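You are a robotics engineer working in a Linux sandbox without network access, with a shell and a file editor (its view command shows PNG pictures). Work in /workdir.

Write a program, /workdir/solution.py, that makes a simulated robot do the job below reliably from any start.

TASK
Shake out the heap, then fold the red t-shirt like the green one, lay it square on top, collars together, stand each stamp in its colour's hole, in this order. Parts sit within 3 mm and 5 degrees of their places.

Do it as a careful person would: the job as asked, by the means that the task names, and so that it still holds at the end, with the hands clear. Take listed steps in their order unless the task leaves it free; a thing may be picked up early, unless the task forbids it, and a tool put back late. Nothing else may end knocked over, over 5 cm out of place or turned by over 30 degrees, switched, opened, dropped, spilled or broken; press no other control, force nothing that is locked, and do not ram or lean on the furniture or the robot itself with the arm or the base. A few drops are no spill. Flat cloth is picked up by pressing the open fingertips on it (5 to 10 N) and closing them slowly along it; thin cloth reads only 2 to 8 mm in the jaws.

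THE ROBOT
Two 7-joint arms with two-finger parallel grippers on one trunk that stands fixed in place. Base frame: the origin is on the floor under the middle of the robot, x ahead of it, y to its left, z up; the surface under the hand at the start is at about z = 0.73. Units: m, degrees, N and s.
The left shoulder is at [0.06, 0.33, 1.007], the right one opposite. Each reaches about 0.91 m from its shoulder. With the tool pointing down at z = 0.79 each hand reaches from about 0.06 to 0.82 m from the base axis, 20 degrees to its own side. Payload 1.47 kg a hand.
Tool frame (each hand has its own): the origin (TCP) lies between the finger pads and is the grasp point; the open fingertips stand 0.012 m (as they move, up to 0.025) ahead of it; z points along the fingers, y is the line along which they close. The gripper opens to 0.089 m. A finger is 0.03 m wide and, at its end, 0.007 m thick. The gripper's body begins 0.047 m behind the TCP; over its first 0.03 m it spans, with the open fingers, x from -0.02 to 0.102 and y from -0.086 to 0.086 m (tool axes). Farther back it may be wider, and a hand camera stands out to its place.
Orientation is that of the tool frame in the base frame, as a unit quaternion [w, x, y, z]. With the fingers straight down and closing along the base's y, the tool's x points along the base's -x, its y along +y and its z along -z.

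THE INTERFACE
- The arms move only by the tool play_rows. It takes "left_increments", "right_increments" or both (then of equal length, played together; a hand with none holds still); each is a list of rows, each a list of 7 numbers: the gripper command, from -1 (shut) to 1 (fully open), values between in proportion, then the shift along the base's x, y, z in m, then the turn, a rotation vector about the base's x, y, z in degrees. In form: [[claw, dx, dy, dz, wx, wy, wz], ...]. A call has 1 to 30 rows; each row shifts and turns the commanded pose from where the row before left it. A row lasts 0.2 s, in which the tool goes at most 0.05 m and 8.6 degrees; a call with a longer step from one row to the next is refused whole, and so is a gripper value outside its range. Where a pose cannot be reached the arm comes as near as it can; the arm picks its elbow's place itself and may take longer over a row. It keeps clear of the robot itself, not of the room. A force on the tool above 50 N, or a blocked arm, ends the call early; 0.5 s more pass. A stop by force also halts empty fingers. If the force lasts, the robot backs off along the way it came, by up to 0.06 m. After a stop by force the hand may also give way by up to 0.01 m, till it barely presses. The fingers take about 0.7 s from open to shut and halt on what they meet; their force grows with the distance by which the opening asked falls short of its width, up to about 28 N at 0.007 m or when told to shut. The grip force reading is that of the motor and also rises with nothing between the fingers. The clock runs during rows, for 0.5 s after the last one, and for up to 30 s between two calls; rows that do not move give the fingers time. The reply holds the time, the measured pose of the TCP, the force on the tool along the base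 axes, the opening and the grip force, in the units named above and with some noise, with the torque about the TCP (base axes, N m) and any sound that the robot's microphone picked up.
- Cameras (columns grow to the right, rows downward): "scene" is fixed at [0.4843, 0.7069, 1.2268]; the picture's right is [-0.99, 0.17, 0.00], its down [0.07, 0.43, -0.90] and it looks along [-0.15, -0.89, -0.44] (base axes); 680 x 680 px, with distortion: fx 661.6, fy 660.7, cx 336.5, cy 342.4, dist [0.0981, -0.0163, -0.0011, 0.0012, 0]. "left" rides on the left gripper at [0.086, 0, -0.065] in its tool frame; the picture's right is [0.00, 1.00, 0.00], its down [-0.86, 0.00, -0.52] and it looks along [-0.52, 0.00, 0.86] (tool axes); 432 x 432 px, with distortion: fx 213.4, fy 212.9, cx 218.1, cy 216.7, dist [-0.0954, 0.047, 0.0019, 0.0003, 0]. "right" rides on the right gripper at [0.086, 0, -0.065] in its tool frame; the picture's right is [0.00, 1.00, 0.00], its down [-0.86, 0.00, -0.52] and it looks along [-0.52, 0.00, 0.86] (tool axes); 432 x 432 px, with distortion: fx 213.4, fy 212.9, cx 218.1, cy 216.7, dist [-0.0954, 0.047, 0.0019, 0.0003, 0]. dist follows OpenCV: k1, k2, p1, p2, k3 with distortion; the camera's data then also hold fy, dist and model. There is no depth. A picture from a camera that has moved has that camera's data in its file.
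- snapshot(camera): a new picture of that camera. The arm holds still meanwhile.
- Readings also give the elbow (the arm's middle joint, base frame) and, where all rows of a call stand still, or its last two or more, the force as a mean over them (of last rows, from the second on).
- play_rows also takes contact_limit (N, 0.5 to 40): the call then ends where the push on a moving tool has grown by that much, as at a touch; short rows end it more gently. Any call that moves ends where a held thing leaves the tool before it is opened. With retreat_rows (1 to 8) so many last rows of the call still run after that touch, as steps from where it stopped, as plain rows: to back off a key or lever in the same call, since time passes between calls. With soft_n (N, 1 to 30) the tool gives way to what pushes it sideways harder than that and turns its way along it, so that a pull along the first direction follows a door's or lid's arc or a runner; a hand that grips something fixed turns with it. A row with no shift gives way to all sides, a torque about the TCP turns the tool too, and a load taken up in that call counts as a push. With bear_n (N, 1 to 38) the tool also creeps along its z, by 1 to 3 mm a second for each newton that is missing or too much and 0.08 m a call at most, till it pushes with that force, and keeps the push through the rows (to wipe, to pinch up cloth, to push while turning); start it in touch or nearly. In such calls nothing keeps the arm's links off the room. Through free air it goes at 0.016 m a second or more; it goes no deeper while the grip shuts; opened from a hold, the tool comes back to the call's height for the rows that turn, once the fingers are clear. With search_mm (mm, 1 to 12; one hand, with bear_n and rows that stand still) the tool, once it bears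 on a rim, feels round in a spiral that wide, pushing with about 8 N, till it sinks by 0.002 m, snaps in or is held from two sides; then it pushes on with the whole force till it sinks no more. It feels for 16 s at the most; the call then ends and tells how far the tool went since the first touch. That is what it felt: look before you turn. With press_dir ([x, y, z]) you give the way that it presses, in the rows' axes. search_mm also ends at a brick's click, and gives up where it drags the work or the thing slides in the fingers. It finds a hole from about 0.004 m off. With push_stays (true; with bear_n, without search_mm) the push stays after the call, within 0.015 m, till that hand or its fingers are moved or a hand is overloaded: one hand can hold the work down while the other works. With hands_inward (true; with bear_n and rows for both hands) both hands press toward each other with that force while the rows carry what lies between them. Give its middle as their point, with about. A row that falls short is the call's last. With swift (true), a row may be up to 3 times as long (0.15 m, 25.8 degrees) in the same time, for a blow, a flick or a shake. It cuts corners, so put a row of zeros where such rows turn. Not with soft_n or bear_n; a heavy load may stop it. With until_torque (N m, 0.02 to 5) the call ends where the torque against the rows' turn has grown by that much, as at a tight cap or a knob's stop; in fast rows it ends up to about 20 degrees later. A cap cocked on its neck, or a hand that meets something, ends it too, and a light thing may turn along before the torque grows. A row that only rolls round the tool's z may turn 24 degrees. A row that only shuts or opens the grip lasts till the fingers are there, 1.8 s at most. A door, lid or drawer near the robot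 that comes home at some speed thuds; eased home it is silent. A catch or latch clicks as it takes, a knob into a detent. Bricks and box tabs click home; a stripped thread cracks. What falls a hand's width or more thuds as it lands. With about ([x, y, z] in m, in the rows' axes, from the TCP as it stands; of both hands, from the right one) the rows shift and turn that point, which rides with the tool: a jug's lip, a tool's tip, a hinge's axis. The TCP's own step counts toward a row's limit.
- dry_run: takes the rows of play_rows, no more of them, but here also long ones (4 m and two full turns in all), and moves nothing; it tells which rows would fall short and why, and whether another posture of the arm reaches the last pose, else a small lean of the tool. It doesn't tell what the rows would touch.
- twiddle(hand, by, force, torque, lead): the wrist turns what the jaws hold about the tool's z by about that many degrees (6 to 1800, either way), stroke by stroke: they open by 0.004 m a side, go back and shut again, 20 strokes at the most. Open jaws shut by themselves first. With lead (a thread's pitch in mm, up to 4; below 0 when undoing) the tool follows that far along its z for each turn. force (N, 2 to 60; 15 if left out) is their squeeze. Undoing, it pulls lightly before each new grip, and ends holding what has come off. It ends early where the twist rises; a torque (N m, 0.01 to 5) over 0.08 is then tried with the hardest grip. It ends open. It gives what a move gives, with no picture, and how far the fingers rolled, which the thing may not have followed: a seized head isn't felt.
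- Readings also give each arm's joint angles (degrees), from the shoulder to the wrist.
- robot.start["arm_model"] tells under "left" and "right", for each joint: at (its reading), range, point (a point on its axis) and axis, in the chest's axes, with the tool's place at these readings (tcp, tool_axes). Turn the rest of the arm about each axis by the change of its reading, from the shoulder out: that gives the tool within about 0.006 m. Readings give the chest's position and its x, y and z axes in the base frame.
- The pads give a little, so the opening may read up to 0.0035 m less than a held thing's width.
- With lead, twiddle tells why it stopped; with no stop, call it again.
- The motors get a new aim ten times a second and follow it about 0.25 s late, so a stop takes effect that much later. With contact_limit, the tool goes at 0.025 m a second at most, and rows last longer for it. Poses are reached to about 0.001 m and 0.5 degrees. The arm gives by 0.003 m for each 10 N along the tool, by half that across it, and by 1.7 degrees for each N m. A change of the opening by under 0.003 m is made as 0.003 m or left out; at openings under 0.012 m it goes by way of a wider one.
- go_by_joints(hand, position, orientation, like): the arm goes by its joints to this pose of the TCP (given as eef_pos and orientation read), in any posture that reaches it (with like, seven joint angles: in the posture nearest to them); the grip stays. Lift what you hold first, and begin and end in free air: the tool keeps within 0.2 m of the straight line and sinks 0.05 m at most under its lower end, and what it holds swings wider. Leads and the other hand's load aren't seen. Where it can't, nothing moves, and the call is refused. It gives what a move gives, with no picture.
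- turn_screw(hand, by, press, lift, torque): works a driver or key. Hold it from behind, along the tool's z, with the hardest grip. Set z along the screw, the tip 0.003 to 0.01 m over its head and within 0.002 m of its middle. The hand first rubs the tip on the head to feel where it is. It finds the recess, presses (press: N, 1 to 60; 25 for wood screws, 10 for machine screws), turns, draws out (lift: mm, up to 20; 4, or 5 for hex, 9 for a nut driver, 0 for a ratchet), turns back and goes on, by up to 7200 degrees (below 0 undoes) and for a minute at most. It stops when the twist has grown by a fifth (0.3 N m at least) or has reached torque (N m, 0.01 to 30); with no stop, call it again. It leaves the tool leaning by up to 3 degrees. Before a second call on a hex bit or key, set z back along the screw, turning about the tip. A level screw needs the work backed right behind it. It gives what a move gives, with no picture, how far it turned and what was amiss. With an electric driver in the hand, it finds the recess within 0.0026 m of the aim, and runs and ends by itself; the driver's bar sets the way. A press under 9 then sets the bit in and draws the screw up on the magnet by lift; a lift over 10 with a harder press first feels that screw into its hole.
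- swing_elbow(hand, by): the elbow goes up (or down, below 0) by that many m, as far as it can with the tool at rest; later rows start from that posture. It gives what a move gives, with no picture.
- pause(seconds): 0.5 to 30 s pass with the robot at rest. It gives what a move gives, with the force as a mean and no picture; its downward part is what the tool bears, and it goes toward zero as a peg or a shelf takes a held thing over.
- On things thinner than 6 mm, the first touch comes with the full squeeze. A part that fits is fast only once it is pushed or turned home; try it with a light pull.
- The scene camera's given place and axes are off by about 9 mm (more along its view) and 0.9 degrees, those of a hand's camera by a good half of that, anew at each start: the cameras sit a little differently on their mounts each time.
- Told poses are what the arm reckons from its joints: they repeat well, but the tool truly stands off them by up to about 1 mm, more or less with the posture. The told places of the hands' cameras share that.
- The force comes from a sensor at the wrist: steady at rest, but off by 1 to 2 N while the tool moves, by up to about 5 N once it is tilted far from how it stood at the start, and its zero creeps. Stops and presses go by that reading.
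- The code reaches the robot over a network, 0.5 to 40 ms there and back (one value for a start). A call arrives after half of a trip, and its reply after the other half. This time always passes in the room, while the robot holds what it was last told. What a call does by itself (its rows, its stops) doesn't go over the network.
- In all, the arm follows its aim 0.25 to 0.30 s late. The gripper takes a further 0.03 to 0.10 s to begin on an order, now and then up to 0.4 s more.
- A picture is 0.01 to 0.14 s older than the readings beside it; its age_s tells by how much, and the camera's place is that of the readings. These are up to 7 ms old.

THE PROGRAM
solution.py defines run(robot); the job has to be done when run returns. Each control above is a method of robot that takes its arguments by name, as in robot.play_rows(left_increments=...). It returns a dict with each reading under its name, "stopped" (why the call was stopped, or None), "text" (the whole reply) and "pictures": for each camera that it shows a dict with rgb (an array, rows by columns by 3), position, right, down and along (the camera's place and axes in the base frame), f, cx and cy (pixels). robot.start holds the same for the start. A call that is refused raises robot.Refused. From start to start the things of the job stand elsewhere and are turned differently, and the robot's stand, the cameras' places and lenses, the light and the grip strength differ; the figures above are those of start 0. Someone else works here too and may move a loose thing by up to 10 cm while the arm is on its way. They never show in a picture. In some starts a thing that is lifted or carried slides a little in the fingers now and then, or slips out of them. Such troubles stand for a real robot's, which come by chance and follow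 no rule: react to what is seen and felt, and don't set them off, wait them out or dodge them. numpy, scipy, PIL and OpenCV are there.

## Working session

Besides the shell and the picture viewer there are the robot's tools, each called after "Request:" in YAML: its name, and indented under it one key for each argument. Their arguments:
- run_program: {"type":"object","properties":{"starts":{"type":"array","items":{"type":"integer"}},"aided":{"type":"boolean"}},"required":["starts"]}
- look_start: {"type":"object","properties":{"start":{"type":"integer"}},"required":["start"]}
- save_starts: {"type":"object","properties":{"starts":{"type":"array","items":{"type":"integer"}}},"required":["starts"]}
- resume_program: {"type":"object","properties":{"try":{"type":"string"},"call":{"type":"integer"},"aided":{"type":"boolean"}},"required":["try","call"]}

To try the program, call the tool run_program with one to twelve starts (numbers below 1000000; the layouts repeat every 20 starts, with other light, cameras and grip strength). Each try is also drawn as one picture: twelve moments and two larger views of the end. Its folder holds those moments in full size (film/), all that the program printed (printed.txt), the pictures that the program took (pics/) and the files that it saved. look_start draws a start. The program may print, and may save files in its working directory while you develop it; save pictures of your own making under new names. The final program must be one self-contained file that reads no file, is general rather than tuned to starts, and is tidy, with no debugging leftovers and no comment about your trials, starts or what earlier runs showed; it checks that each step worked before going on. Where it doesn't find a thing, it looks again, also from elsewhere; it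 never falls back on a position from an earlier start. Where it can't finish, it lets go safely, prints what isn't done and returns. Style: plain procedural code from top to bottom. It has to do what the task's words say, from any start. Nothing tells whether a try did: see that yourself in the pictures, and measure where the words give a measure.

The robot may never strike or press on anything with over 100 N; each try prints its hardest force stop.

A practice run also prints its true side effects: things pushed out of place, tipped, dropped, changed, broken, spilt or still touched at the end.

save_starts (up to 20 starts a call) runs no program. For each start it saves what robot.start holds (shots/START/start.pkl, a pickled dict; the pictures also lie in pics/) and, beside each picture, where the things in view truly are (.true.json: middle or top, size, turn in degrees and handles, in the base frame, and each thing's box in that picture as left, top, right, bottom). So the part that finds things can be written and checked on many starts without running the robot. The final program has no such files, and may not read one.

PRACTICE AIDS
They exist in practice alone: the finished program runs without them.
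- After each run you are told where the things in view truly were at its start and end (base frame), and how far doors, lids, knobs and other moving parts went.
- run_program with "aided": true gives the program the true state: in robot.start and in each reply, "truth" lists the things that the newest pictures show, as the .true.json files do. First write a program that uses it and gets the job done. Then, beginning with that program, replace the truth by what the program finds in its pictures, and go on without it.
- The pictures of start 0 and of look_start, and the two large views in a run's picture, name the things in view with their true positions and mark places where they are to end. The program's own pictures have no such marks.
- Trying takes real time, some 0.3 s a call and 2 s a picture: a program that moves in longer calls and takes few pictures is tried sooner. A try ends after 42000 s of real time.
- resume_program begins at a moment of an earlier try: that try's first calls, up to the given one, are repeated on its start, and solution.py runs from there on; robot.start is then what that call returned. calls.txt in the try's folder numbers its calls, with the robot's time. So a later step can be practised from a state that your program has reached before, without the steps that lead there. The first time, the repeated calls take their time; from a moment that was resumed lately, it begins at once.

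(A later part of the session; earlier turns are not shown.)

```bash
cd /workdir; cat src/c_see.py src/d_shirt.py
```

```text
# ---------------------------------------------------------------- seeing

def snapshot(hand):
    picture = dict(state['robot'].snapshot(camera=hand)['pictures'][hand])
    picture['told'] = np.array(picture['position']), np.array([picture['right'], picture['down'], picture['along']])
    picture['white'] = state['white'].get(hand)
    return corrected(picture, state['mount'][hand])


def corrected(picture, mount):
    """The picture with its camera put right by a shift (m) and a turn (rad) in the camera's axes."""
    place, axes = picture['told']
    return dict(picture, place=place + mount[:3] @ axes, axes=Rotation.from_rotvec(mount[3:]).as_matrix() @ axes)


def project(picture, xy, z):
    """The pixels (column, row) at which places show; far off the picture where they can't."""
    xy = np.asarray(xy, float)
    seen = (np.concatenate([xy, np.broadcast_to(z, xy.shape[:-1])[..., None]], -1) - picture['place']) @ picture['axes'].T
    depth = np.maximum(seen[..., 2], 1e-3)
    x, y = seen[..., 0] / depth, seen[..., 1] / depth
    k1, k2, p1, p2, k3 = picture['dist']
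    r2 = x * x + y * y
    gain = 1 + r2 * (k1 + r2 * (k2 + r2 * k3))
    u = picture['cx'] + picture['f'] * (x * gain + 2 * p1 * x * y + p2 * (r2 + 2 * x * x))
    v = picture['cy'] + picture['fy'] * (y * gain + p1 * (r2 + 2 * y * y) + 2 * p2 * x * y)
    return np.where((r2 < 3)[..., None], np.stack([u, v], -1), -1e4)


def unproject(picture, pixels, z):
    """The places at height z that pixels show."""
    lens = np.array([[picture['f'], 0, picture['cx']], [0, picture['fy'], picture['cy']], [0, 0, 1]])
    flat = cv2.undistortPoints(np.asarray(pixels, float).reshape(-1, 1, 2), lens, np.array(picture['dist'], float))[:, 0]
    rays = np.c_[flat, np.ones(len(flat))] @ picture['axes']
    return picture['place'][:2] + rays[:, :2] * (z - picture['place'][2]) / rays[:, 2:]


def colours_at(picture, xy, z):
    """The colours that a picture shows at a two-dimensional array of places."""
    pixels = project(picture, xy, z).astype(np.float32)
    return cv2.remap(picture['rgb'].astype(np.float32), pixels[..., 0], pixels[..., 1], cv2.INTER_LINEAR)


def grid(low, high, step):
    return np.stack(np.meshgrid(np.arange(low[0], high[0], step), np.arange(low[1], high[1], step), indexing='ij'), -1)


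def leanings(rgb, white):
    """How far each colour departs from the table's toward each of the tints."""
    balanced = np.asarray(rgb) / white + 0.01
    return (balanced / balanced.sum(-1, keepdims=True) - WOOD) @ (TINTS - WOOD).T / length(TINTS - WOOD)


def dye(picture, places, z, colour):
    """How strongly (0 to 1) a picture shows a colour at each of the places."""
    toward = leanings(colours_at(picture, places, z), picture['white'])
    own = toward[..., COLOURS.index(colour)]
    return np.clip(own / 0.1 - 0.5, 0, 1) * (own == toward.max(-1))


def shows(picture, places, z, colour):
    return dye(picture, places, z, colour) > 0.55


def patches(mask):
    """The connected parts of a mask, the largest first."""
    count, labels, stats, _ = cv2.connectedComponentsWithStats(mask.astype(np.uint8))
    return [labels == 1 + k for k in np.argsort(-stats[1:, cv2.CC_STAT_AREA])[:12]]


def ring_scores(picture, around, span, step, blur):
    """For the places near a place: how much whiter it is just outside a ring about them than inside it."""
    reach = step * round(0.025 / step)
    off = (length(grid((-reach, -reach), (reach + step / 2,) * 2, step)) - RING_RADIUS) / blur
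    edge = off * np.exp(-off ** 2 / 2) * (off < (reach - RING_RADIUS) / blur)
    edge /= np.where(edge > 0, edge[edge > 0].sum(), -edge[edge < 0].sum())
    places = grid(np.array(around) - span - reach, np.array(around) + span + reach, step)
    view = colours_at(picture, places, STRIP_Z)
    scores = cv2.filter2D(np.sqrt(view.min(-1) / max(np.percentile(view.min(-1), 98), 1)), -1, edge)
    scores[cv2.erode(view.max(-1), np.ones(edge.shape)) == 0] = 0
    inner = slice(len(edge) // 2, -(len(edge) // 2))
    return places[inner, inner], scores[inner, inner]


def ring_near(picture, guess):
    """The middle of the coloured ring that lies on white near a place, or None."""
    places, scores = ring_scores(picture, guess, 0.012, 0.0004, 0.0012)
    weights = np.maximum(scores - 0.85 * scores.max(), 0) + 1e-12
    middle = np.average(places.reshape(-1, 2), 0, weights.ravel())
    rays = np.array([RING_RADIUS - 0.003, RING_RADIUS + 0.003])[:, None, None] * heading(np.arange(0, 360, 2))
    inside, outside = colours_at(picture, middle + rays, STRIP_Z).min(-1).reshape(2, 18, 10).mean(-1)
    return middle if np.sum(outside > 1.15 * inside + 1) >= 15 else None


def find_rings(picture, around, span):
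    """The row of six rings near a place: {colour: middle} and the strip's white, or None."""
    step = 0.002
    places, scores = ring_scores(picture, around, span, step, 0.002)
    peaks = np.argwhere((scores == cv2.dilate(scores, np.ones((11, 11)))) & (scores > 0.05))
    best, row = 0.05, None
    for a in peaks:
        for b in peaks[np.abs(length(peaks - a) * step / (5 * RING_PITCH) - 1) < 0.09]:
            cells = np.linspace(a, b, 6)
            weakest = map_coordinates(scores, cells.T, order=1).min()
            if weakest > best:
                best, row = weakest, places[0, 0] + cells * step
    if row is None or sum(ring_near(picture, middle) is not None for middle in row) < 4:
        return None
    between = (row[1:] + row[:-1])[:, None] / 2 + np.outer((-0.014, 0.014), heading(angle(row[-1] - row[0]) + 90))
    white = np.median(colours_at(picture, between, STRIP_Z), (0, 1))
    tints = np.median(colours_at(picture, row[:, None] + 0.016 * heading(np.arange(0, 360, 20)), STRIP_Z), 1)
    order = linear_sum_assignment(leanings(tints, white).T[:6], maximize=True)[1]
    return dict(zip(COLOURS, row[order])), white


def look(hand, target, z, distance, turn=0):
    """A picture of a place from above, past the fingers, or None.

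    The hand is turned by `turn` from the arm's easiest yaw, as far as the arm allows.
    """
    away = unit(np.asarray(target) - shoulder(hand)[:2])
    sight = np.array([-np.sin(np.radians(15)), 0, np.cos(np.radians(15))])
    ways, costs = [], []
    for extra in (0, -20, 20, -45, 45):
        for lean in (0, -12, 12, 24, 36):
            yaw = angle(away) + 180 + turn + extra
            s = at((0, 0), 0, yaw, lean * away - 15 * heading(yaw), WIDE)
            s[:3] = np.r_[target, z] - frame(s) @ (distance * sight + CAMERA)
            ways.append(s[None])
            costs.append(2e-4 * abs(extra) + 5e-4 * abs(lean))
    room, plan = best_plan({hand: ways}, {hand: costs})
    note('look', hand, target, room, plan[hand][0][0], plan[hand][1].round())
    if room < 0:
        return None
    picture = snapshot(hand) if begin_plan(plan) and go({hand: at(), 'rows': 2}) else None
    go_home(hand)
    return picture


def strip_middle():
    return np.mean(list(state['rings'].values()), 0)


def tray_pose():
    """The tray's middle, and the direction of its row of holes from purple to red."""
    row = angle(state['rings']['red'] - state['rings']['purple'])
    return np.r_[strip_middle() + 0.117 * heading(row - 90), row]


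def find_tray():
    """Looks for the tray's row of rings, from one place after another."""
    targets = [(0.42, -0.22), (0.42, -0.05), (0.60, -0.22), (0.35, -0.30), (0.55, 0.10)]
    for target in ([strip_middle()] if 'rings' in state else []) + targets:
        picture = look('right', target, STRIP_Z, 0.42)
        found = picture and find_rings(picture, target, 0.35)
        if found:
            rings, state['white']['right'] = found
            for colour, guess in rings.items():
                middle = ring_near(picture, guess)
                rings[colour] = guess if middle is None else middle
            state['rings'] = rings
            return dict(picture, white=found[1])
    return None


def beside_tray():
    """The middle of the table's part beyond the tray, where the stamps wait."""
    return strip_middle() + (0.24, -0.13)


def find_wall():
    """The y at which the table ends on the right."""
    picture = look('right', beside_tray(), TABLE, 0.42)
    if picture is None:
        return state['wall']
    places = grid(beside_tray() - (0.08, 0.45), beside_tray() + (0.08, 0), 0.002)
    view = colours_at(picture, places, TABLE) / picture['white']
    return places[0, np.argmax(np.mean(view[..., 0] > 1.18 * view[..., 2], 0) > 0.5), 1]


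def calibrate(hand):
    """Finds how a hand's camera truly sits, from the rings as seen from several sides."""
    sightings = []
    for aside, distance, turn in ((0.02, 0.52, 0), (0, 0.25, -90), (0, 0.25, 90), (0.16, 0.36, -30), (-0.14, 0.36, -30)):
        picture = look(hand, strip_middle() + (0, aside), STRIP_Z, distance, turn if hand == 'right' else -turn)
        found = picture and find_rings(picture, strip_middle(), 0.25)
        if found:
            state['white'][hand] = found[1]
            middles = [ring_near(picture, guess) for guess in found[0].values()]
            sightings += [(picture, k, project(picture, middle, STRIP_Z)) for k, middle in enumerate(middles) if middle is not None]
    if len(sightings) < 20:
        return False

    def errors(guess):
        off = [project(corrected(picture, guess[:6]), guess[6 + 2 * k:8 + 2 * k], STRIP_Z) - pixel for picture, k, pixel in sightings]
        return np.r_[np.ravel(off), 0.4 * guess[:6] / np.repeat([0.005, 0.008], 3)]

    fit = least_squares(errors, np.r_[state['mount'][hand], np.ravel(list(state['rings'].values()))], x_scale=0.001)
    note('calibrate', hand, len(sightings), fit.x[:6], np.std(fit.fun), fit.x[6:8], fit.x[-2:])
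    if np.std(fit.fun) > 0.8:
        return False
    state['mount'][hand] = fit.x[:6]
    state['rings'] = dict(zip(COLOURS, fit.x[6:].reshape(6, 2)))
    return True




# ---------------------------------------------------------------- seeing the shirt

# Half of the spread shirt's outline: across from its middle line, and up from its hem.
HEM, ARMPIT, CUFF_LOW, CUFF, SHOULDER, NECK = np.array([(0.16, 0), (0.158, 0.25), (0.189, 0.241), (0.243, 0.327), (0.135, 0.396), (0.052, 0.438)])
HALF = np.array([(0, 0), HEM, ARMPIT, CUFF_LOW, CUFF, SHOULDER, NECK, (0.03, 0.427), (0, 0.423)])
OUTLINE = np.r_[HALF, HALF[-2:0:-1] * (-1, 1)]
CORNER = np.array([(0.04, 0), HEM, (0.159, 0.15)])
COLLAR = np.r_[[(0.12, 0.404)], OUTLINE[6:11], [(-0.12, 0.404)]]
CHEST, THROAT, SLEEVE = np.array([(0, 0.22), HALF[-1], (0.19, 0.361)])
CELL = 0.002


def placed(pose, points):
    """Where points of a pattern lie at a pose: (x, y, the direction of the pattern's second axis)."""
    pose, points = np.asarray(pose), np.asarray(points)
    return pose[..., :2] + points[..., :1] * heading(pose[..., 2] - 90) + points[..., 1:] * heading(pose[..., 2])


def local(pose, places):
    """The reverse of `placed`."""
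    pose = np.asarray(pose)
    off = places - pose[..., :2]
    return np.stack([(off * heading(pose[..., 2] - 90)).sum(-1), (off * heading(pose[..., 2])).sum(-1)], -1)


def along(corners, step=0.006):
    """Points along a line through some corners."""
    return np.concatenate([np.linspace(a, b, int(length(b - a) / step) + 2)[:-1] for a, b in zip(corners, corners[1:])])


def rim_of(mask):
    """The contour of a mask's largest patch, or None."""
    closed = cv2.morphologyEx(np.uint8(mask), cv2.MORPH_CLOSE, cv2.getStructuringElement(cv2.MORPH_ELLIPSE, (5, 5)))
    return max(cv2.findContours(closed, cv2.RETR_EXTERNAL, cv2.CHAIN_APPROX_NONE)[0], key=cv2.contourArea, default=None)


def garment(picture, around, z, tint):
    """The largest patch of a tint in a picture: the places of its cloth, its rim and its print; or None."""
    places = grid(np.array(around) - 0.45, np.array(around) + 0.45, CELL)
    view, tinted = colours_at(picture, places, z) / picture['white'], dye(picture, places, z, tint) > 0.3
    depth = np.abs(view[..., 0] - view[..., 1])
    dyed = np.uint8(tinted & (depth > 0.3 * depth[tinted].sum() / max(tinted.sum(), 1)))
    rim = rim_of(dyed)
    if rim is None or cv2.contourArea(rim) * CELL ** 2 < 0.005:
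        return None
    inner = cv2.erode(cv2.fillPoly(np.zeros_like(dyed), [cv2.convexHull(rim)], 1), np.ones((3, 3)))
    white = (view[..., 0] < 1.18 * view[..., 2]) & (view.min(-1) > 0.45) & (inner > dyed)
    rim = rim_of(dyed | white)
    cloth = cv2.fillPoly(np.zeros_like(dyed), [rim], 1) > 0
    return {'cloth': places[cloth], 'rim': places[rim[:, 0, 1], rim[:, 0, 0]], 'print': places[white & cloth]}


def work_pose():
    """The free part of the table; the hands work side by side along its second axis."""
    return np.array([0.495, max(strip_middle()[1] + 0.36, 0.23), 70])


def see_shirt():
    """The red shirt as it lies on the table, seen from right above it; or None."""
    for shift in ((0, 0), (0, 0.25), (0, -0.25), (0.2, 0), (-0.2, 0)):
        target = state.get('shirt place', work_pose()[:2]) + shift
        for _ in range(3):
            picture = look('left' if target[1] > strip_middle()[1] + 0.05 else 'right', target, TABLE, 0.58)
            shirt = picture and garment(picture, target, TABLE + 0.004, 'red')
            if not shirt:
                break
            middle = (shirt['rim'].min(0) + shirt['rim'].max(0)) / 2
            if length(middle - target) < 0.05:
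                return shirt
            target = state['shirt place'] = middle
        if shirt:
            return shirt
    return None


def box_of(seen, toward):
    """The pose of a garment's bounding box, with its second axis nearest to a direction, and its size."""
    turn = cv2.minAreaRect(seen['rim'].astype(np.float32))[2]
    turn += 90 * round(wrap(toward - turn) / 90)
    across, up = local((*seen['cloth'].mean(0), turn), seen['cloth']).T
    body = np.abs(up) < 0.33 * np.ptp(up)
    turn -= np.degrees(np.polyfit(up[body], across[body], 1)[0])
    rim = local((0, 0, turn), seen['rim'])
    return np.r_[placed((0, 0, turn), (rim.min(0) + rim.max(0)) / 2), turn], np.ptp(rim, axis=0)


def collar_in(picture, pose, z):
    """The middle of a folded shirt's neck opening, found by the light band between its two dark seams."""
    step, low = 0.001, np.array([-0.13, 0.0])
    view = np.log(5 + colours_at(picture, placed(pose, grid(low, (0.13, 0.15), step)), z).max(-1))
    relief = np.clip(cv2.GaussianBlur(view, (0, 0), 1.5) - cv2.GaussianBlur(view, (0, 0), 6), -0.03, 0.03)
    middles, arc = grid((-0.06, 0.07), (0.06, 0.125), 0.002).reshape(-1, 1, 2), heading(np.arange(195, 346, 3))
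    scores = [sum(weight * map_coordinates(relief, (middles + arc * np.add((half, depth), out) - low).T / step, order=1).mean(0)
                  for out, weight in ((-0.0065, -1), (0, 2), (0.0065, -1)))
              for half in (0.042, 0.046, 0.05) for depth in (0.04, 0.048, 0.056)]
    return placed(pose, middles[np.argmax(np.max(scores, 0)), 0])


def see_pile(tint):
    """The folded shirt that lies uppermost in the tray, with its pose (toward its collar) and its size; or None."""
    for shift in ((0, -0.14), (0.06, -0.10), (-0.06, -0.10)):
        target, z = strip_middle() + shift, TABLE + (0.042 if tint == 'red' else 0.015)
        picture = look('right', target, STRIP_Z, 0.40)
        seen = picture and garment(picture, target, z, tint)
        if seen and len(seen['print']) > 200:
            seen['pose'], seen['size'] = box_of(seen, angle(seen['cloth'].mean(0) - np.median(seen['print'], 0)))
            seen['collar'] = collar_in(picture, seen['pose'], z)
            return seen
    return None


def edges(shirt, pose, ups):
    """How far a shirt reaches to either side of a pose's second axis, at some places along it."""
    rim = local(pose, shirt['rim'])
    return np.array([[(side * rim[np.abs(rim[:, 1] - up) < 0.004, 0]).max(initial=0) for up in ups] for side in (1, -1)])


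def nudged(pose, pivot, span, step, turns):
    """Poses near a pose: a point of the pattern is shifted, and the pattern turned about it."""
    shifts = grid((-span, -span), (span + 1e-6, span + 1e-6), step).reshape(-1, 2)
    poses = np.array([(*(placed(pose, pivot) + shift), pose[2] + turn) for shift in shifts for turn in turns])
    return np.c_[placed(poses, -pivot), poses[:, 2]]


def distance_to(outline):
    """A function that tells how far places lie outside an outline (below 0: inside it)."""
    low = outline.min(0) - 0.1
    inside = np.zeros(grid(low, outline.max(0) + 0.1, CELL).shape[:2], np.uint8)
    cv2.fillPoly(inside, [np.round((outline - low) / CELL)[:, ::-1].astype(np.int32)], 1)
    off = CELL * (cv2.distanceTransform(1 - inside, cv2.DIST_L2, 5) - cv2.distanceTransform(inside, cv2.DIST_L2, 5) + inside)
    return lambda places: map_coordinates(off, np.moveaxis((places - low) / CELL, -1, 0), order=0, mode='nearest')


def fit_pattern(shirt):
    """The pose at which the spread shirt's outline best follows the rim."""
    outside = distance_to(OUTLINE)

    def scores(poses, blur):
        gaps = outside(local(poses[:, None], shirt['rim'][::5]))
        return (np.exp(-(gaps / blur) ** 2) - np.clip(gaps / 0.03, 0, 1)).sum(1)

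    poses = nudged(np.r_[shirt['cloth'].mean(0) - CHEST, 90], CHEST, 0.08, 0.01, range(0, 360, 4))
    poses = np.concatenate([nudged(pose, CHEST, 0.008, 0.002, range(-3, 4)) for pose in poses[np.argsort(-scores(poses, 0.012))[:12]]])
    return poses[np.argmax(scores(poses, 0.006))]


def fit_part(shirt, pose, corners):
    """Fits a stretch of the outline to the rim near where it should be; gives its pose and its misfit."""
    points, outside = along(np.array(corners)), distance_to(shirt['rim'])
    for span, step, turns in ((0.04, 0.004, range(-18, 19, 3)), (0.003, 0.001, range(-2, 3))):
        poses = nudged(pose, points.mean(0), span, step, turns)
        misfits = np.sqrt(np.mean(outside(placed(poses[:, None], points)) ** 2, 1))
        pose = poses[np.argmin(misfits)]
    return pose, misfits.min()


def align(shirt, pose):
    """The pose that the collar and the first side's hem corner give, and the misfit of these two parts there."""
    corner, throat = placed(fit_part(shirt, pose, CORNER)[0], HEM), placed(fit_part(shirt, pose, COLLAR[:-1])[0], THROAT)
    turn = angle(throat - corner) - np.degrees(np.arcsin(HEM[0] / length(throat - corner)))
    pose = np.r_[placed((*corner, turn), -HEM), turn]
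    return pose, np.sqrt(np.mean(distance_to(shirt['rim'])(placed(pose, np.r_[along(CORNER), along(COLLAR[:-1])])) ** 2))


def survey(shirt):
    """Adds to a seen shirt its pose and area, and those of its hem corners and collar that lie clean."""
    pose, area = fit_pattern(shirt), len(shirt['cloth']) * CELL ** 2
    fits = {side: fit_part(shirt, pose, CORNER * (side, 1)) for side in (1, -1)}
    collar, collar_misfit = fit_part(shirt, pose, COLLAR)
    hems = {side: placed(fit, HEM * (side, 1)) for side, (fit, misfit) in fits.items() if misfit < (0.007 if area > 0.11 else 0.0045) and area > 0.07}
    shirt.update(area=area, hems=hems, collar=collar if collar_misfit < 0.007 and area > 0.07 else None)
    shirt['pose'], shirt['misfit'] = align(shirt, pose)
    return shirt
```

```bash
cd /workdir; cat src/e_cloth.py
```

```text
# ---------------------------------------------------------------- handling cloth
#
# A hold is (place, closing direction, route). A route's rows are (x, y, height, turn): where the
# fingertips go after the pinch, how high over the table, and how far the hand has turned by then.

BITE = 0.036
PILE_TILTS = (-14, -7, 0, 7, 14, 24)
NEAT, PASSABLE = 1.0, 1.35
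TIME_FOR_SHIRT = 26000


def fingertips_at(xy, height, yaw, lean, width):
    cos, sin = heading(length(lean))
    return at(xy - 0.024 * sin * unit(lean), TABLE + height + 0.024 * cos + 0.012 * sin, yaw, lean, width)


def cloth_way(hand, hold, yaw, tilt, bed):
    """The states of one hand: high over the cloth, coming down on it, shut on it, and along its route."""
    place, _, route = hold
    ahead = heading(yaw)
    lean = np.clip(1.3 * reach_lean(hand, place, TABLE + 0.08) @ ahead - tilt, -35, 35)
    corner = 0.010 * np.clip(lean / 14, -1, 1)
    states = [fingertips_at(place + corner * ahead, height, yaw, lean * ahead, width)
              for height, width in ((0.13, BITE), (0.09, BITE), (bed + 0.024, BITE), (bed, BITE), (bed + 0.012, 0))]
    for *xy, height, turn in route:
        ahead = heading(yaw + turn)
        states.append(fingertips_at(xy + corner * ahead, height, yaw + turn, reach_lean(hand, xy, TABLE + height + 0.024) - tilt * ahead, 0))
    return np.array(states)


def cloth_plan(options, bed=0.001, slack=45, tilts=(0,)):
    """Of several options, each {hand: hold}, the plan that suits the arms best; or None.

    The fingers close up to `slack` degrees off the hold's direction, or farther off where nothing else works.
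    """
    plans = []
    for holds in options:
        ways, costs = {h: [] for h in holds}, {h: [] for h in holds}
        for h, hold in holds.items():
            for off in np.linspace(-slack, slack, 5):
                for yaw in (hold[1] + off - 90, hold[1] + off + 90):
                    for tilt in tilts:
                        ways[h].append(cloth_way(h, hold, yaw, tilt, bed))
                        costs[h].append(3e-4 * abs(off) + 4e-4 * length(ways[h][-1][2, 4:6]))
        room, plan = best_plan(ways, costs)
        note('option', room, state['worth'], {h: (w[3], j.round()) for h, (w, j) in plan.items()})
        if room > 0:
            plans.append((state['worth'], plan, holds))
    if not plans and slack < 40:
        return cloth_plan(options, bed, slack + 18, tilts)
    return max(plans, key=lambda entry: entry[0], default=(0, None, None))[1:]


def legs(plan, part, shifts=None):
    """The legs of `go` for a slice of a plan's states."""
    ways = {h: way[part] + (shifts[h] if shifts else 0) for h, (way, _) in plan.items()}
    return [dict(zip(ways, states)) for states in zip(*ways.values())]


def holding(hand):
    return state['aim'][hand][6] < 0.001 < reading(hand, 'width')


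def pinch(shirt, plan, holds):
    """Pinches the cloth as planned, if it still lies as it was seen; tells whether all hands hold it."""
    if not begin_plan(plan) or not go(*legs(plan, slice(1, 2)), {'rows': 2}):
        return False
    for hand, (place, _, _) in holds.items():
        places = place + grid((-0.03, -0.03), (0.031, 0.031), 0.005)
        to_cloth, to_print = (length(places[..., None, :] - shirt[part]).min(-1, initial=1) for part in ('cloth', 'print'))
        differ = np.mean((shows(snapshot(hand), places, TABLE + 0.004, 'red') != (to_cloth < CELL)) & (to_print > 0.015))
        note('differ', hand, differ)
        if differ > 0.3:
            return False
    near, low, raised = legs(plan, slice(2, 5))
    unloaded = {h: reading(h, 'force')[2] for h in plan}
    if not go(near, dict(low, rows=2)):
        return False
    for _ in range(int((min(s[2] for s in low.values()) - TABLE - 0.02) / 0.0015)):
        light = [h for h in plan if reading(h, 'force')[2] < unloaded[h] + 2]
        if light:
            go({h: at(z=state['aim'][h][2] - 0.0015) for h in light})
    shut = {h: at(z=state['aim'][h][2] + 0.002, width=0) for h in plan}
    return go(dict(shut, rows=2), {'rows': 2}, raised) and all(holding(h) for h in plan)


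def let_go(strokes):
    """Opens the hands, strokes the pinched edge over by each one's shift and leaves."""
    state['held at'] = state['aim'][min(strokes)][:2]
    go({h: at(width=0.028) for h in strokes}, {'rows': 2}, {h: at(state['aim'][h][:2] + shift) for h, shift in strokes.items()})
    go_home(*strokes)


def give_up_hold():
    """After a failed move: lays down on the free part of the table whatever is still held."""
    held = [h for h in HANDS if holding(h)][:1]
    others = [h for h in HANDS if h not in held]
    go({h: at(width=0.04) for h in others}, {'rows': 2})
    go_home(*others)
    for hand in held:
        if state['aim'][hand][2] > TABLE + 0.2 or state['aim'][hand][1] < strip_middle()[1] + 0.04:
            free = state['shirt place'] = work_pose()[:2] - 0.08
            for xy, z in ((state['aim'][hand][:2], 1.25), (free, 1.25), (free, TABLE + 0.08)):
                go({hand: at(xy, z, None, reach_lean(hand, xy, z))})
        go({hand: at(width=0.04)}, {'rows': 2})
        go_home(hand)


def across_hands():
    return angle(state['aim']['left'][:2] - state['aim']['right'][:2])


def shake(hands):
    direction = heading(across_hands() - 90 if len(hands) == 2 else 50)
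    strokes = [dict({h: at(state['aim'][h][:2] + side * direction) for h in hands}, step=0.14) for side in (0.05, -0.05, 0.05, -0.05, 0)]
    return go(*strokes, {'rows': 10 if len(hands) == 2 else 1}, swift=True)


def handle(shirt, options, goal, hang=0, stretch=0.0, stroke=0.025, **planning):
    """Pinches the shirt and takes it along the best of the options' routes, which leave it near `goal`.

    With `hang`, so many rows of the route come after the shirt is stretched and shaken.
    Tells whether that went well; gives None where the arms can follow none of the routes.
    """
    plan, holds = cloth_plan(options, **planning)
    if plan is None:
        return None
    done = pinch(shirt, plan, holds)
    if done:
        state['shirt place'] = goal
    done = done and go(*legs(plan, slice(5, -hang or None)))
    if done and stretch:
        go(dict({h: at(state['aim'][h][:2] + side * stretch * heading(across_hands())) for h, side in zip(HANDS, (1, -1))}, step=0.005), contact_limit=2.5)
        note('stretched', length(state['aim']['left'][:2] - state['aim']['right'][:2]))
    if done and hang:
        shifts = {h: np.r_[(state['aim'][h] - way[-hang - 1])[:2], np.zeros(5)] for h, (way, _) in plan.items()}
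        done = all(holding(h) for h in plan) and shake(plan) and go(*legs(plan, slice(-hang, None), shifts))
    if not done or not all(holding(h) for h in plan):
        give_up_hold()
        return False
    let_go({h: stroke * unit(route[-1][:2] - route[-2][:2]) for h, (_, _, route) in holds.items()})
    return True


# ---------------------------------------------------------------- spreading the shirt

def inward(shirt, tip):
    """The direction in which the cloth lies from a place on its rim."""
    return unit(shirt['cloth'][length(shirt['cloth'] - tip) < 0.035].mean(0) - tip)


def edge_hold(shirt, tip, route, depth=0.013):
    """A hold on the rim, whose route is given for the rim's place."""
    way_in = inward(shirt, tip)
    route = np.array(route, float)
    route[:, :2] += depth * heading(angle(way_in) + route[:, 3])
    return tip + depth * way_in, angle(way_in), route


def farthest(shirt, place):
    return shirt['rim'][np.argmax(length(shirt['rim'] - place))]


def nearest(shirt, place):
    return shirt['rim'][np.argmin(length(shirt['rim'] - place))]


def shake_into_rope(shirt, tips):
    """Shakes the shirt by one of some places on its rim and lays it down as a long rope."""
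    end = np.array([0.46, work_pose()[1] + 0.32])
    start = end - (0.04, 0.53)
    holds = [edge_hold(shirt, tip, [(*(2 * tip + start) / 3, 0.2, 0), (*start, 0.52, 0), (*(end - (0, 0.05)), 0.05, 0), (*end, 0.02, 0)]) for tip in tips]
    return handle(shirt, [{'left': hold} for hold in holds], end - (0, 0.21), hang=2, bed=0.003, slack=60)


def hang_and_lay(shirt, pairs, hanging, stretch, first, last, aside=0.0, stroke=0.025):
    """Lifts the shirt by a pair of places (left, right), stretches and shakes it, and draws it out on the table.

    `hanging` is how far it hangs down; it is drawn out from `first` to `last` along the work area's first axis.
    """
    options, work, drop = [], work_pose(), hanging + 0.025
    high, start, low, end = placed(work, np.c_[(0.5 * first, first, last - 0.07 * np.sign(last), last), [aside] * 4])
    for left, right in pairs:
        middle, half, line = (left + right) / 2, length(left - right) / 2, angle(left - right)
        turn = wrap(work[2] - line)
        stations = [(middle + (high - middle) * share, 0.06 + (drop - 0.06) * share, turn * share) for share in np.linspace(0, 1, 5)]
        stations += [(start, drop - 0.02, turn), (low, 0.05, turn), (end, 0.010, turn)]
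        routes = [[(*(centre + side * half * heading(line + by)), height, by) for centre, height, by in stations] for side in (1, -1)]
        if abs(turn) < 130:
            options.append({h: edge_hold(shirt, tip, route) for h, tip, route in zip(HANDS, (left, right), routes)})
    return handle(shirt, options, work[:2], hang=3, stretch=stretch, stroke=stroke, bed=0.002)


def over_tray(shirt):
    return np.sum(np.abs(local(tray_pose(), shirt['cloth'])).max(1) < 0.15) > 150


def take_off_tray(shirt):
    """Lifts the shirt off the tray by its middle and lays it on the free part of the table."""
    place, free = shirt['cloth'][np.argmin(length(shirt['cloth'] - shirt['cloth'].mean(0)))], work_pose()[:2] - (0.06, 0.08)
    route = np.array([(*place, 0.2, 0), (*place, 0.42, 0), (*(free - (0, 0.08)), 0.42, 0), (*free, 0.05, 0)])
    return handle(shirt, [{hand: (place, 0, route)} for hand in HANDS], free, bed=0.029, slack=72)


def outermost(shirt, ahead):
    """The two places on the rim that lie farthest to the left and right, `ahead` along the work area's first axis."""
    return [shirt['rim'][np.argmax(local(work_pose(), shirt['rim']) @ (ahead, side))] for side in (1, -1)]


def apex_and_end(shirt):
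    """For a shirt that was laid by two far corners: the corner that trailed, and the nearer of the two."""
    ends = outermost(shirt, 0.5)
    apex = shirt['rim'][np.argmin(shirt['rim'] @ heading(angle(ends[0] - ends[1]) - 90))]
    return apex, min(ends, key=lambda end: abs(length(end - apex) - 0.3))


def both_ways(a, b):
    return [(a, b), (b, a)]


def spreading_steps(shirt, history):
    """The steps that may spread the shirt further, the most promising first."""
    area, hems, collar, last = shirt['area'], shirt['hems'], shirt['collar'] is not None, history[-1]
    fresh = {step: step != last and history[-4:].count(step) < 2 for step in ('side', 'hem', 'shoulders')}
    to_turn_over = len(shirt['print']) > 300 and history[-2:] != ['side'] * 2
    fitting = {'tray': over_tray(shirt),
               'side': (area > 0.115 and collar and 1 in hems or area > 0.09 and shirt['misfit'] < 0.007) and (fresh['side'] or to_turn_over),
               'hem': len(hems) == 2 and (area > 0.11 or last == 'diagonal') and fresh['hem'],
               'shoulders': collar and (area > 0.095 or last == 'diagonal') and fresh['shoulders'],
               'tail': last in ('corner', 'shoulders') and 0.28 < length(np.subtract(*outermost(shirt, -1.25))) < 0.35,
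               'corner': last == 'diagonal' and area > 0.045,
               'diagonal': history[-2:] == ['rope'] * 2,
               'rope': True,
               'any rope': True}
    return [step for step, fits in fitting.items() if fits]


def spreading_step(shirt, step):
    """Takes one step; tells whether it went well, or gives None where the arms can't take it."""
    if step == 'tray':
        return take_off_tray(shirt)
    if step == 'side':
        return hang_and_lay(shirt, [[nearest(shirt, placed(shirt['pose'], point)) for point in (HEM, SLEEVE)]], 0.41, 0.012, -0.27, 0.15, stroke=0.045)
    if step == 'hem':
        return hang_and_lay(shirt, both_ways(*(nearest(shirt, hem) for hem in shirt['hems'].values())), 0.43, 0.025, 0.295, -0.175)
    if step == 'shoulders':
        pair = [nearest(shirt, placed(shirt['collar'], SHOULDER * (side, 1))) for side in (1, -1)]
        return hang_and_lay(shirt, both_ways(*pair), 0.40, 0.012, -0.22, 0.22)
    if step == 'tail':
        return hang_and_lay(shirt, both_ways(*outermost(shirt, -1.25)), 0.44, 0.025, -0.24, 0.24)
    if step == 'corner':
        return hang_and_lay(shirt, both_ways(*apex_and_end(shirt)), 0.44, 0.04, -0.24, 0.24)
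    tip = farthest(shirt, state.get('held at', shirt['cloth'].mean(0)))
    if step == 'diagonal':
        return hang_and_lay(shirt, [(farthest(shirt, tip), tip)], 0.31, 0.04, -0.215, 0.135, aside=0.04)
    return shake_into_rope(shirt, [tip] if step == 'rope' else shirt['rim'][::len(shirt['rim']) // 4])


def lies_spread(shirt):
    """Tells whether the shirt lies flat and face down in the work area, with its collar toward the tray.

    Its far edge and sleeve may be turned back a little.
    """
    work, pose = work_pose(), shirt['pose']
    in_place = abs(wrap(pose[2] - work[2] + 183)) < 14 and length(placed(pose, CHEST) - work[:2]) < 0.13
    across, far = local(pose, shirt['rim'])[:, 0], edges(shirt, pose, np.linspace(0.03, 0.21, 4))[1]
    note('SIDES', across.max(), across.min(), far)
    flat = shirt['misfit'] < 0.007 and across.max() > 0.225 and across.min() < -0.15 and np.abs(far - 0.143).max() < 0.03
    return in_place and flat and len(shirt['print']) < 300


def spread_shirt():
    """Shakes the shirt out till it lies spread; gives it as it lies then, or None."""
    history = ['']
    for _ in range(20):
        shirt = see_shirt()
        if shirt is None:
            return None
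        survey(shirt)
        note('SHIRT', len(history) - 1, history[-1], 'area', shirt['area'], 'print', len(shirt['print']), shirt['pose'], 'misfit', shirt['misfit'], 'hems', list(shirt['hems']), 'collar', shirt['collar'] is not None)
        if history[-1] == 'side' and lies_spread(shirt):
            return shirt
        for step in spreading_steps(shirt, history):
            done = spreading_step(shirt, step)
            note('STEP', step.replace(' ', '_'), done)
            if done is not None:
                history.append(step.split()[-1] if done else 'failed')
                break
    return None


# ---------------------------------------------------------------- folding

def fold_side(shirt, pose, side, creases):
    """Folds one side, with its sleeve, over onto the back: so far from the middle line at the hem and at the cuff."""
    holds = []
    for point, way_in, crease in zip((HEM + (0, 0.017), CUFF), ((-1, 0), (-1, -0.1)), creases):
        way_in = unit(placed(pose, np.multiply(way_in, (side, 1))) - pose[:2])
        place = nearest(shirt, placed(pose, point * (side, 1))) + 0.011 * way_in
        across, up = local(pose, place) * (side, 1)
        radius = 0.9 * (across - crease)
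        route = [(*placed(pose, (side * (across - radius + (radius - 0.012) * cos), up)), 0.016 + 0.8 * (radius - 0.02) * sin, 0)
                 for cos, sin in heading(np.array([40, 75, 110, 145, 180]))]
        holds.append((place, angle(way_in), np.array(route)))
    return handle(shirt, [dict(zip(HANDS, holds))], placed(pose, CHEST), slack=30)


def end_of(shirt, toward, inset):
    """The pose of the middle of one end of the narrow shirt, two places to hold as seen from there, and the shirt's length."""
    box, size = box_of(shirt, toward)
    sides = edges(shirt, box, [size[1] / 2 - 0.036])[:, 0]
    end = np.r_[placed(box, ((sides[0] - sides[1]) / 2, size[1] / 2)), box[2]]
    rim, half = local(end, shirt['rim']), max(sides.mean() - 0.014, 0.064)
    depth = np.mean([rim[np.abs(rim[:, 0] - across) < 0.004, 1].max(initial=-0.03) for across in (half, -half)])
    return end, np.array([(half, depth - inset), (-half, depth - inset)]), size[1]


def end_holds(end, places, stations):
    """The holds that take two places (left, right) on an end, as seen from that end, along some stations.

    A station is (x, y, height, turn) for the middle of that end.
    """
    return {hand: (placed(end, place), end[2], np.array([(*placed((x, y, end[2] + turn), place), height, turn) for x, y, height, turn in stations]))
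            for hand, place in zip(HANDS, places)}


def fold_in_half(shirt, toward):
    """Draws the narrow shirt within reach by its shoulders and lays them over onto its hem."""
    end, places, span = end_of(shirt, toward, 0.015)
    draw = max(min(placed(end, (0, -span))[1] - 0.26, end[1] - strip_middle()[1] + 0.04) / 0.94, -0.035)
    stations = [(*placed(end, (across, up)), height, 0) for across, up, height in
                ((0, draw / 2, 0.08), (0, draw, 0.12), (-0.003, draw - 0.10, 0.105), (-0.006, draw - 0.19, 0.085),
                 (-0.009, draw - 0.295, 0.065), (-0.012, draw - 0.364, 0.028))]
    note('HALF', 'M', 0.025, end, places.ravel(), span, draw)
    return handle(shirt, [end_holds(end, pair, stations) for pair in both_ways(*places)], placed(end, (0, draw - 0.29)), slack=16, tilts=PILE_TILTS)


def carry_to_pile(shirt, toward, green):
    """Lifts the folded shirt by its fold and lays it on the green one, its collar first."""
    end, places, _ = end_of(shirt, toward, 0.011)
    pile, half = green['pose'], green['size'][1] / 2
    turn = wrap(pile[2] + 180 - end[2])
    free = np.array([max(placed(pile, (0, half - 0.01))[0], 0.4), max(end[1], strip_middle()[1] + 0.12)])
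    stations = [(*(end[:2] + (free - end[:2]) * share), height, turn * by)
                for share, by, height in ((0.1, 0, 0.10), (0.4, 0.3, 0.21), (0.7, 0.65, 0.28), (1, 1, 0.30))]
    stations += [(*placed(pile, (across, half + ahead)), height, turn) for across, ahead, height in
                 ((-0.035, 0.011, 0.30), (-0.006, 0.011, 0.295), (0.006, 0.011, 0.285), (0.006, 0.011, 0.265), (0.006, 0.011, 0.24),
                  (0.006, 0.011, 0.24), (0.005, -0.048, 0.195), (0.003, -0.155, 0.10), (0.002, 0.007 - 2 * half, 0.045))]
    return handle(shirt, [end_holds(end, places, stations)], pile[:2], bed=0.004, slack=16, tilts=PILE_TILTS)


def make_fold(shirt, fold, *arguments):
    """Makes a fold, anew where the pinch missed; gives the shirt as it lies then, or None."""
    for _ in range(3):
        before = len(shirt['cloth'])
        done = fold(shirt, *arguments)
        note('STEP', fold.__name__.replace('fold_side', 'fold').replace('fold_in_half', 'half'), done)
        shirt = None if done is None else see_shirt()
        if shirt is None or len(shirt['cloth']) < 0.9 * before:
            return shirt
    return None


def fold_sides(shirt, width):
    """Folds the far side and then the near one onto the back; gives the narrow shirt if it came out straight and so wide, or None."""
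    pose, ups = shirt['pose'], np.linspace(0.02, 0.38, 7)
    far, near = width / 2 - np.array([(0.003, 0.017), (0.003, 0.010)])
    shirt = make_fold(shirt, fold_side, pose, -1, far)
    if shirt is None:
        return None
    pose, misfit = align(shirt, pose)
    off = edges(shirt, pose, ups)[1] - np.linspace(*far, len(ups))
    note('FOLDED', 1, pose, misfit, off)
    if misfit > 0.009 or np.abs(off).max() > 0.02:
        return None
    shirt = make_fold(shirt, fold_side, pose, 1, near)
    if shirt is None:
        return None
    off = edges(shirt, pose, ups).sum(0) - np.linspace(*(far + near), len(ups))
    note('FOLDED', 2, box_of(shirt, pose[2]), off, len(shirt['print']))
    return shirt if np.abs(off).max() < 0.025 and abs(box_of(shirt, pose[2])[1][1] - NECK[1]) < 0.025 else None


def lies_folded(shirt, toward, green):
    """Tells whether the shirt lies on the table in about the green one's size, with its print up."""
    size = box_of(shirt, toward)[1]
    note('FOLDED', 3, box_of(shirt, toward), len(shirt['print']))
    return np.abs(size - green['size']).max() < 0.03 and len(shirt['print']) > 0.45 * len(green['print']) and not over_tray(shirt)


def untidiness(red, green, pile):
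    """How far the red shirt is from lying neatly on the green one, which lies at `pile`; up to 1 is neat."""
    rim, size = local(pile, red['rim']), green['size'] + 0.009
    beyond = np.r_[rim.max(0), -rim.min(0)] - np.tile(size, 2) / 2
    prints = local(pile, red['print'].mean(0)) - local(green['pose'], green['print'].mean(0))
    faults = [np.abs(beyond).max() / 0.014,
              np.abs(red['size'] - size).max() / 0.017,
              abs(wrap(red['pose'][2] - pile[2])) / 4,
              (1 - len(red['cloth']) * CELL ** 2 / red['size'].prod()) / 0.135,
              np.abs((local(pile, red['collar']) - (0, size[1] / 2)) / (0.02, 0.032)).max(),
              length(prints) / 0.022,
              (beyond[1] - prints[1]) / 0.013,
              (1 - len(red['print']) / len(green['print'])) / 0.4]
    note('LAID', np.round(faults, 2), beyond, red['size'], prints)
    return max(faults)


def lay_on_pile(shirt, toward):
    """Lays the folded shirt on the green one; gives how untidily it lies there, or None if it doesn't."""
    for _ in range(3):
        green = shirt and find_tray() and see_pile('green')
        if not green or not lies_folded(shirt, toward, green):
            return None
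        tray = tray_pose()
        note('PILE', green['pose'], green['size'])
        done = carry_to_pile(shirt, toward, green)
        note('STEP', 'pile', done)
        if done is None:
            return None
        if done:
            red = find_tray() and see_pile('red')
            pile = np.r_[placed(tray_pose(), local(tray, green['pose'][:2])), green['pose'][2] + tray_pose()[2] - tray[2]]
            return red and untidiness(red, green, pile)
        shirt = see_shirt()
    return None


def fold_shirt():
    """Spreads and folds the shirt and lays it on the green one, anew till it lies there neatly.

    Gives how untidily it lies there in the end, or None if it doesn't.
    """
    deadline = time.time() + TIME_FOR_SHIRT
    for patience in range(14):
        note('ROUND', patience)
        spread = spread_shirt()
        green = spread and find_tray() and see_pile('green')
        narrow = green and fold_sides(spread, green['size'][0])
        folded = narrow and make_fold(narrow, fold_in_half, spread['pose'][2])
        fault = folded and lay_on_pile(folded, spread['pose'][2])
        if fault and fault < min(NEAT + 0.05 * patience, PASSABLE) or time.time() > deadline:
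            break
    return fault
```

```bash
cd /workdir; cat dev/x3.py dev/resume.py dev/wrap.py dev/m_full.py dev/film.py; ls runs
```

```text
def job(robot):
    print('missing', stand_stamps())
"""resume.py TRY CALL experiment.py : builds solution.py for a resume at that call (arms at home)."""
import sys, pickle, glob, subprocess, numpy as np
sys.path.insert(0,'/workdir/dev')
from off import calls
t,n,exp=sys.argv[1],int(sys.argv[2]),sys.argv[3]
st=calls('runs/'+t)[n-1][3]
lit=lambda d:'{'+', '.join('%r: np.array(%r)'%(k,np.asarray(v).tolist()) for k,v in d.items())+'}'
src=''.join(open(f).read() for f in sorted(glob.glob('src/*.py'))+['dev/wrap.py','dev/film.py',exp])
src+=f'''
def resumed(robot):
    start = robot.start
    state.update(robot=robot, reply=start, model=start['arm_model'], chest=np.array(start['chest position']), grips=[], began=time.time(),
                 mount={lit(st['mount'])}, white={lit(st['white'])}, wall={float(st['wall'])}, rings={lit(st['rings'])})
    state['aim'] = {{h: measured(h, at(yaw=180, width=WIDE)) for h in HANDS}}
    job(robot)
def run(robot):
    guarded(resumed, robot)
'''
open('solution.py','w').write(src); compile(src,'s','exec')
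# ================= development only
import pickle as _pickle
np.set_printoptions(precision=4, suppress=True, linewidth=250)
def note(*a):
    with open('log.txt', 'a') as f:
        print('  *', *[round(v, 4) if isinstance(v, float) else v for v in a], file=f)
class Logged:
    def __init__(s, robot):
        s.robot, s.start, s.Refused, s.n, s.t, s.truth = robot, robot.start, robot.Refused, 0, robot.start.get('t', 0), {}
        s.keep(robot.start)
        note('began', time.time())
    def keep(s, r):
        for th in r.get('truth', []):
            s.truth[th['name']] = th
    def __getattr__(s, name):
        def f(**kw):
            t = time.time()
            try:
                r = getattr(s.robot, name)(**kw)
            except s.Refused as e:
                note('REFUSED', name, e); raise
            s.n += 1
            s.keep(r)
            with open('calls.pkl', 'ab') as o:
                _pickle.dump((name, kw, {k: v for k, v in r.items() if k != 'pictures'}, {k: state.get(k) for k in ('mount', 'white', 'wall', 'rings')}), o)
            with open('log.txt', 'a') as o:
                if 't' in r:
                    n = max([len(v) for k, v in kw.items() if k.endswith('increments')] + [0])
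                    print('#%d %s n=%d t=%.1f dt=%.1f real=%.0f' % (s.n, name, n, r['t'], r['t'] - s.t, time.time() - t),
                          *[f"| {h[0]} {np.array(r[h+'_eef_pos'])} w={r[h+'_width']} F={r[h+'_force']} J={np.round(r[h+'_joint angles']).astype(int).tolist()}"
                            for h in HANDS if kw.get('hand') == h or h + '_increments' in kw], file=o)
                    s.t = r['t']
                    for line in r['text'].split('\n'):
                        if not line.startswith(('t:', 'left_', 'right_', 'chest', 'left joints allow', 'right joints allow')):
                            print('   >', line, file=o)
                else:
                    print('#%d SNAP %s' % (s.n, kw.get('camera')), file=o)
            return r
        return f
def guarded(job, robot):
    import traceback
    robot = Logged(robot)
    try:
        job(robot)
    except Exception:
        note('CRASH', traceback.format_exc()); print('CRASH', traceback.format_exc()[-300:])
    note('ended', time.time())
_run = run
def run(robot):
    guarded(_run, robot)
def peek(tag, *cameras):
    for camera in cameras or ('scene',):
        note('PEEK', tag)
        state['robot'].snapshot(camera=camera)
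_let_go, _shake, _see, _pile = let_go, shake, see_shirt, see_pile
def let_go(strokes):
    peek('held')
    _let_go(strokes)
def shake(hands):
    done = _shake(hands)
    peek('hang')
    return done
def truth():
    t = state['robot'].truth.get('red t-shirt')
    note('TRUE', t and {k: v for k, v in t.items() if k not in ('name', 'box')})
def see_shirt():
    shirt = _see()
    note('SEEN', 'shirt'); truth()
    return shirt
def see_pile(tint):
    pile = _pile(tint)
    note('SEEN', tint); truth()
    return pile
002_start1
003_start0
004_start0
004_start1
004_start11
004_start3
004_start5
005_start0
005_start1
005_start11
005_start13
005_start15
005_start16
005_start17
005_start2
005_start3
005_start4
005_start5
005_start6
006_start13
006_start33
007_start0
007_start1
007_start2
007_start3
007_start4
007_start5
008_start13
008_start15
008_start9
009_start0
009_start1
009_start10
009_start13
009_start15
009_start2
009_start4
009_start5
009_start6
009_start7
009_start8
009_start9
010_start21
010_start22
010_start23
010_start24
010_start26
010_start27
010_start29
010_start30
010_start32
010_start34
010_start53
010_start8
011_start0
011_start1
011_start10
011_start13
011_start2
011_start3
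011_start4
011_start5
011_start6
011_start7
011_start8
011_start9
012_start11
012_start12
012_start14
012_start15
012_start16
012_start17
012_start18
012_start19
012_start20
012_start21
012_start24
012_start33
013_start0
013_start1
013_start10
013_start13
013_start18
013_start2
013_start3
013_start5
013_start6
013_start7
013_start8
013_start9
014_start41
014_start42
014_start44
014_start45
014_start51
014_start52
014_start54
014_start55
014_start56
014_start57
014_start59
014_start73
015_start60
015_start63
015_start65
015_start66
015_start67
015_start68
015_start69
015_start70
015_start72
015_start77
015_start78
015_start93
016_start67
017_start63
018_start67
019_start67
020_start80
020_start81
020_start82
020_start83
020_start84
020_start85
020_start86
020_start87
020_start88
020_start89
020_start90
020_start91
021_start101
021_start103
021_start105
021_start106
021_start113
021_start92
021_start94
021_start95
021_start96
021_start97
021_start98
021_start99
022_start100
022_start102
022_start104
022_start107
022_start108
022_start109
022_start110
022_start111
022_start112
022_start114
022_start116
022_start133
023_start110
```

```bash
cd /workdir; grep -v "^#" runs/023_start110/log.txt | grep -E "stamp|close look|match" | head -40; ls runs/023_start110 runs/023_start110/pics | head -60
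```

```text
  * match purple [0.82, 0.42, 0.42]
  * match blue [0.63, 0.82, 0.8]
  * match green [0.61, 0.37, 0.36]
  * match yellow [0.82, 0.53, 0.54]
  * match orange [0.86, 0.56, 0.55]
  * match red [0.88, 0.38, 0.38]
  * match blue [0.65, 0.78, 0.79]
  * stamps ['purple', 'blue', 'green', 'yellow', 'orange', 'red'] {'purple': (array([ 0.5692, -0.186 ]), array([0., 0., 1.])), 'blue': (array([ 0.5231, -0.325 ]), array([ 0.9298,  0.3682, -0.    ])), 'green': (array([ 0.6291, -0.1526]), array([0., 0., 1.])), 'yellow': (array([ 0.6722, -0.3753]), array([0., 0., 1.])), 'orange': (array([ 0.6836, -0.1496]), array([0., 0., 1.])), 'red': (array([ 0.6118, -0.2205]), array([0., 0., 1.]))}
  * stamp purple (array([ 0.5692, -0.186 ]), array([0., 0., 1.])) 0.0167 [  0.5692  -0.186    0.837  165.     -11.5911   3.1058   0.044 ] [  0.2511  -0.1263   0.786  180.019  -12.      -0.004    0.044 ] [ 66.  43. -67.  98.  42.  69.   2.]
  * match purple [0.86, 0.64, 0.66]
  * close look (array([ 0.5694, -0.1873]), array([0., 0., 1.]))
  * stamp green (array([ 0.6291, -0.1526]), array([0., 0., 1.])) 0.0312 [  0.6291  -0.1526   0.837  225.      -8.4853  -8.4853   0.044 ] [  0.343   -0.1271   0.786  180.019  -12.      -0.004    0.044 ] [ 55.  50. -57.  78.  42.  74. -48.]
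  * match green [0.74, 0.69, 0.68]
  * close look (array([ 0.6291, -0.1541]), array([0., 0., 1.]))
  * stamp yellow (array([ 0.6722, -0.3753]), array([0., 0., 1.])) 0.0371 [  0.6722  -0.3753   0.837  225.      -8.4853  -8.4853   0.044 ] [  0.39    -0.1262   0.786  180.019  -12.      -0.004    0.044 ] [ 33.  51. -55.  74.  41.  75. -67.]
  * match yellow [0.87, 0.58, 0.62]
  * close look (array([ 0.673 , -0.3748]), array([0., 0., 1.]))
  * stamp orange (array([ 0.6836, -0.1496]), array([0., 0., 1.])) 0.039 [  0.6836  -0.1496   0.837  120.      -6.      10.3923   0.044 ] [  0.4358  -0.1265   0.786  180.019  -12.      -0.004    0.044 ] [ 42.  54. -53.  67.  41.  78.  54.]
  * match orange [0.73, 0.6, 0.58]
  * close look (array([ 0.6844, -0.1516]), array([0., 0., 1.]))
  * stamp red (array([ 0.6118, -0.2205]), array([0., 0., 1.])) 0.039 [  0.6118  -0.2205   0.837  180.      -0.       0.       0.044 ] [  0.4806  -0.1256   0.786  180.019   -0.      -0.       0.044 ] [ 46.  38. -47.  89.  29.  66.  -7.]
  * match red [0.91, 0.62, 0.64]
  * close look (array([ 0.6127, -0.2214]), array([0., 0., 1.]))
  * stamp blue (array([ 0.5231, -0.325 ]), array([ 0.9298,  0.3682, -0.    ])) 0.039 [  0.5231  -0.325    0.837  201.603  -13.9464  -5.5226   0.036 ] [ 0.5052  0.0274  0.757  63.7725  6.6291 13.4557  0.036 ] [ 51.  17. -52. 117.  17.  54. -31.]
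  * match blue [0.7, 0.65, 0.63]
  * close look (array([ 0.5263, -0.3239]), array([0., 0., 1.]))
  * match blue [0.63, 0.83, 0.8]
  * match blue [0.65, 0.78, 0.78]
  * stamps ['blue'] {'blue': (array([ 0.5234, -0.3257]), array([ 0.9298,  0.368 , -0.    ]))}
  * stamp blue (array([ 0.5234, -0.3257]), array([ 0.9298,  0.368 , -0.    ])) 0.039 [  0.5234  -0.3257   0.837  201.5941 -13.9472  -5.5204   0.036 ] [ 0.5052  0.028   0.757  63.8212  6.6176 13.4613  0.036 ] [ 51.  17. -52. 116.  17.  54. -31.]
  * match blue [0.71, 0.64, 0.63]
  * close look (array([ 0.5262, -0.3238]), array([0., 0., 1.]))
  * match blue [0.62, 0.82, 0.79]
  * match blue [0.6, 0.78, 0.79]
  * stamps ['blue'] {'blue': (array([ 0.5233, -0.3254]), array([ 0.9316,  0.3635, -0.    ]))}
  * stamp blue (array([ 0.5233, -0.3254]), array([ 0.9316,  0.3635, -0.    ])) 0.0311 [  0.5233  -0.3254   0.837  -68.6856   5.4523 -13.974    0.072 ] [   0.5055    0.0279    0.757  -206.2056  -13.4582    6.6239    0.072 ] [  88.   23.  -87.  127.   28.   55. -127.]
  * match blue [0.27, 0.71, 0.68]
  * close look (array([ 0.5305, -0.3387]), array([0.5555, 0.8315, 0.    ]))
  * match blue [0.63, 0.81, 0.79]
  * match blue [0.65, 0.78, 0.78]
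runs/023_start110:
calls.pkl
calls.txt
film
film.png
log.txt
pics
printed.txt
solution.py

runs/023_start110/pics:
354_right.json
354_right.png
358_right.json
358_right.png
362_right.json
362_right.png
367_right.json
367_right.png
369_right.json
369_right.png
376_right.json
376_right.png
381_right.json
381_right.png
393_right.json
393_right.png
398_right.json
398_right.png
410_right.json
410_right.png
415_right.json
415_right.png
427_right.json
427_right.png
432_right.json
432_right.png
443_right.json
443_right.png
449_right.json
449_right.png
459_right.json
459_right.png
465_right.json
465_right.png
469_right.json
469_right.png
473_right.json
473_right.png
480_right.json
480_right.png
486_right.json
486_right.png
490_right.json
490_right.png
494_right.json
494_right.png
500_right.json
500_right.png
507_right.json
```

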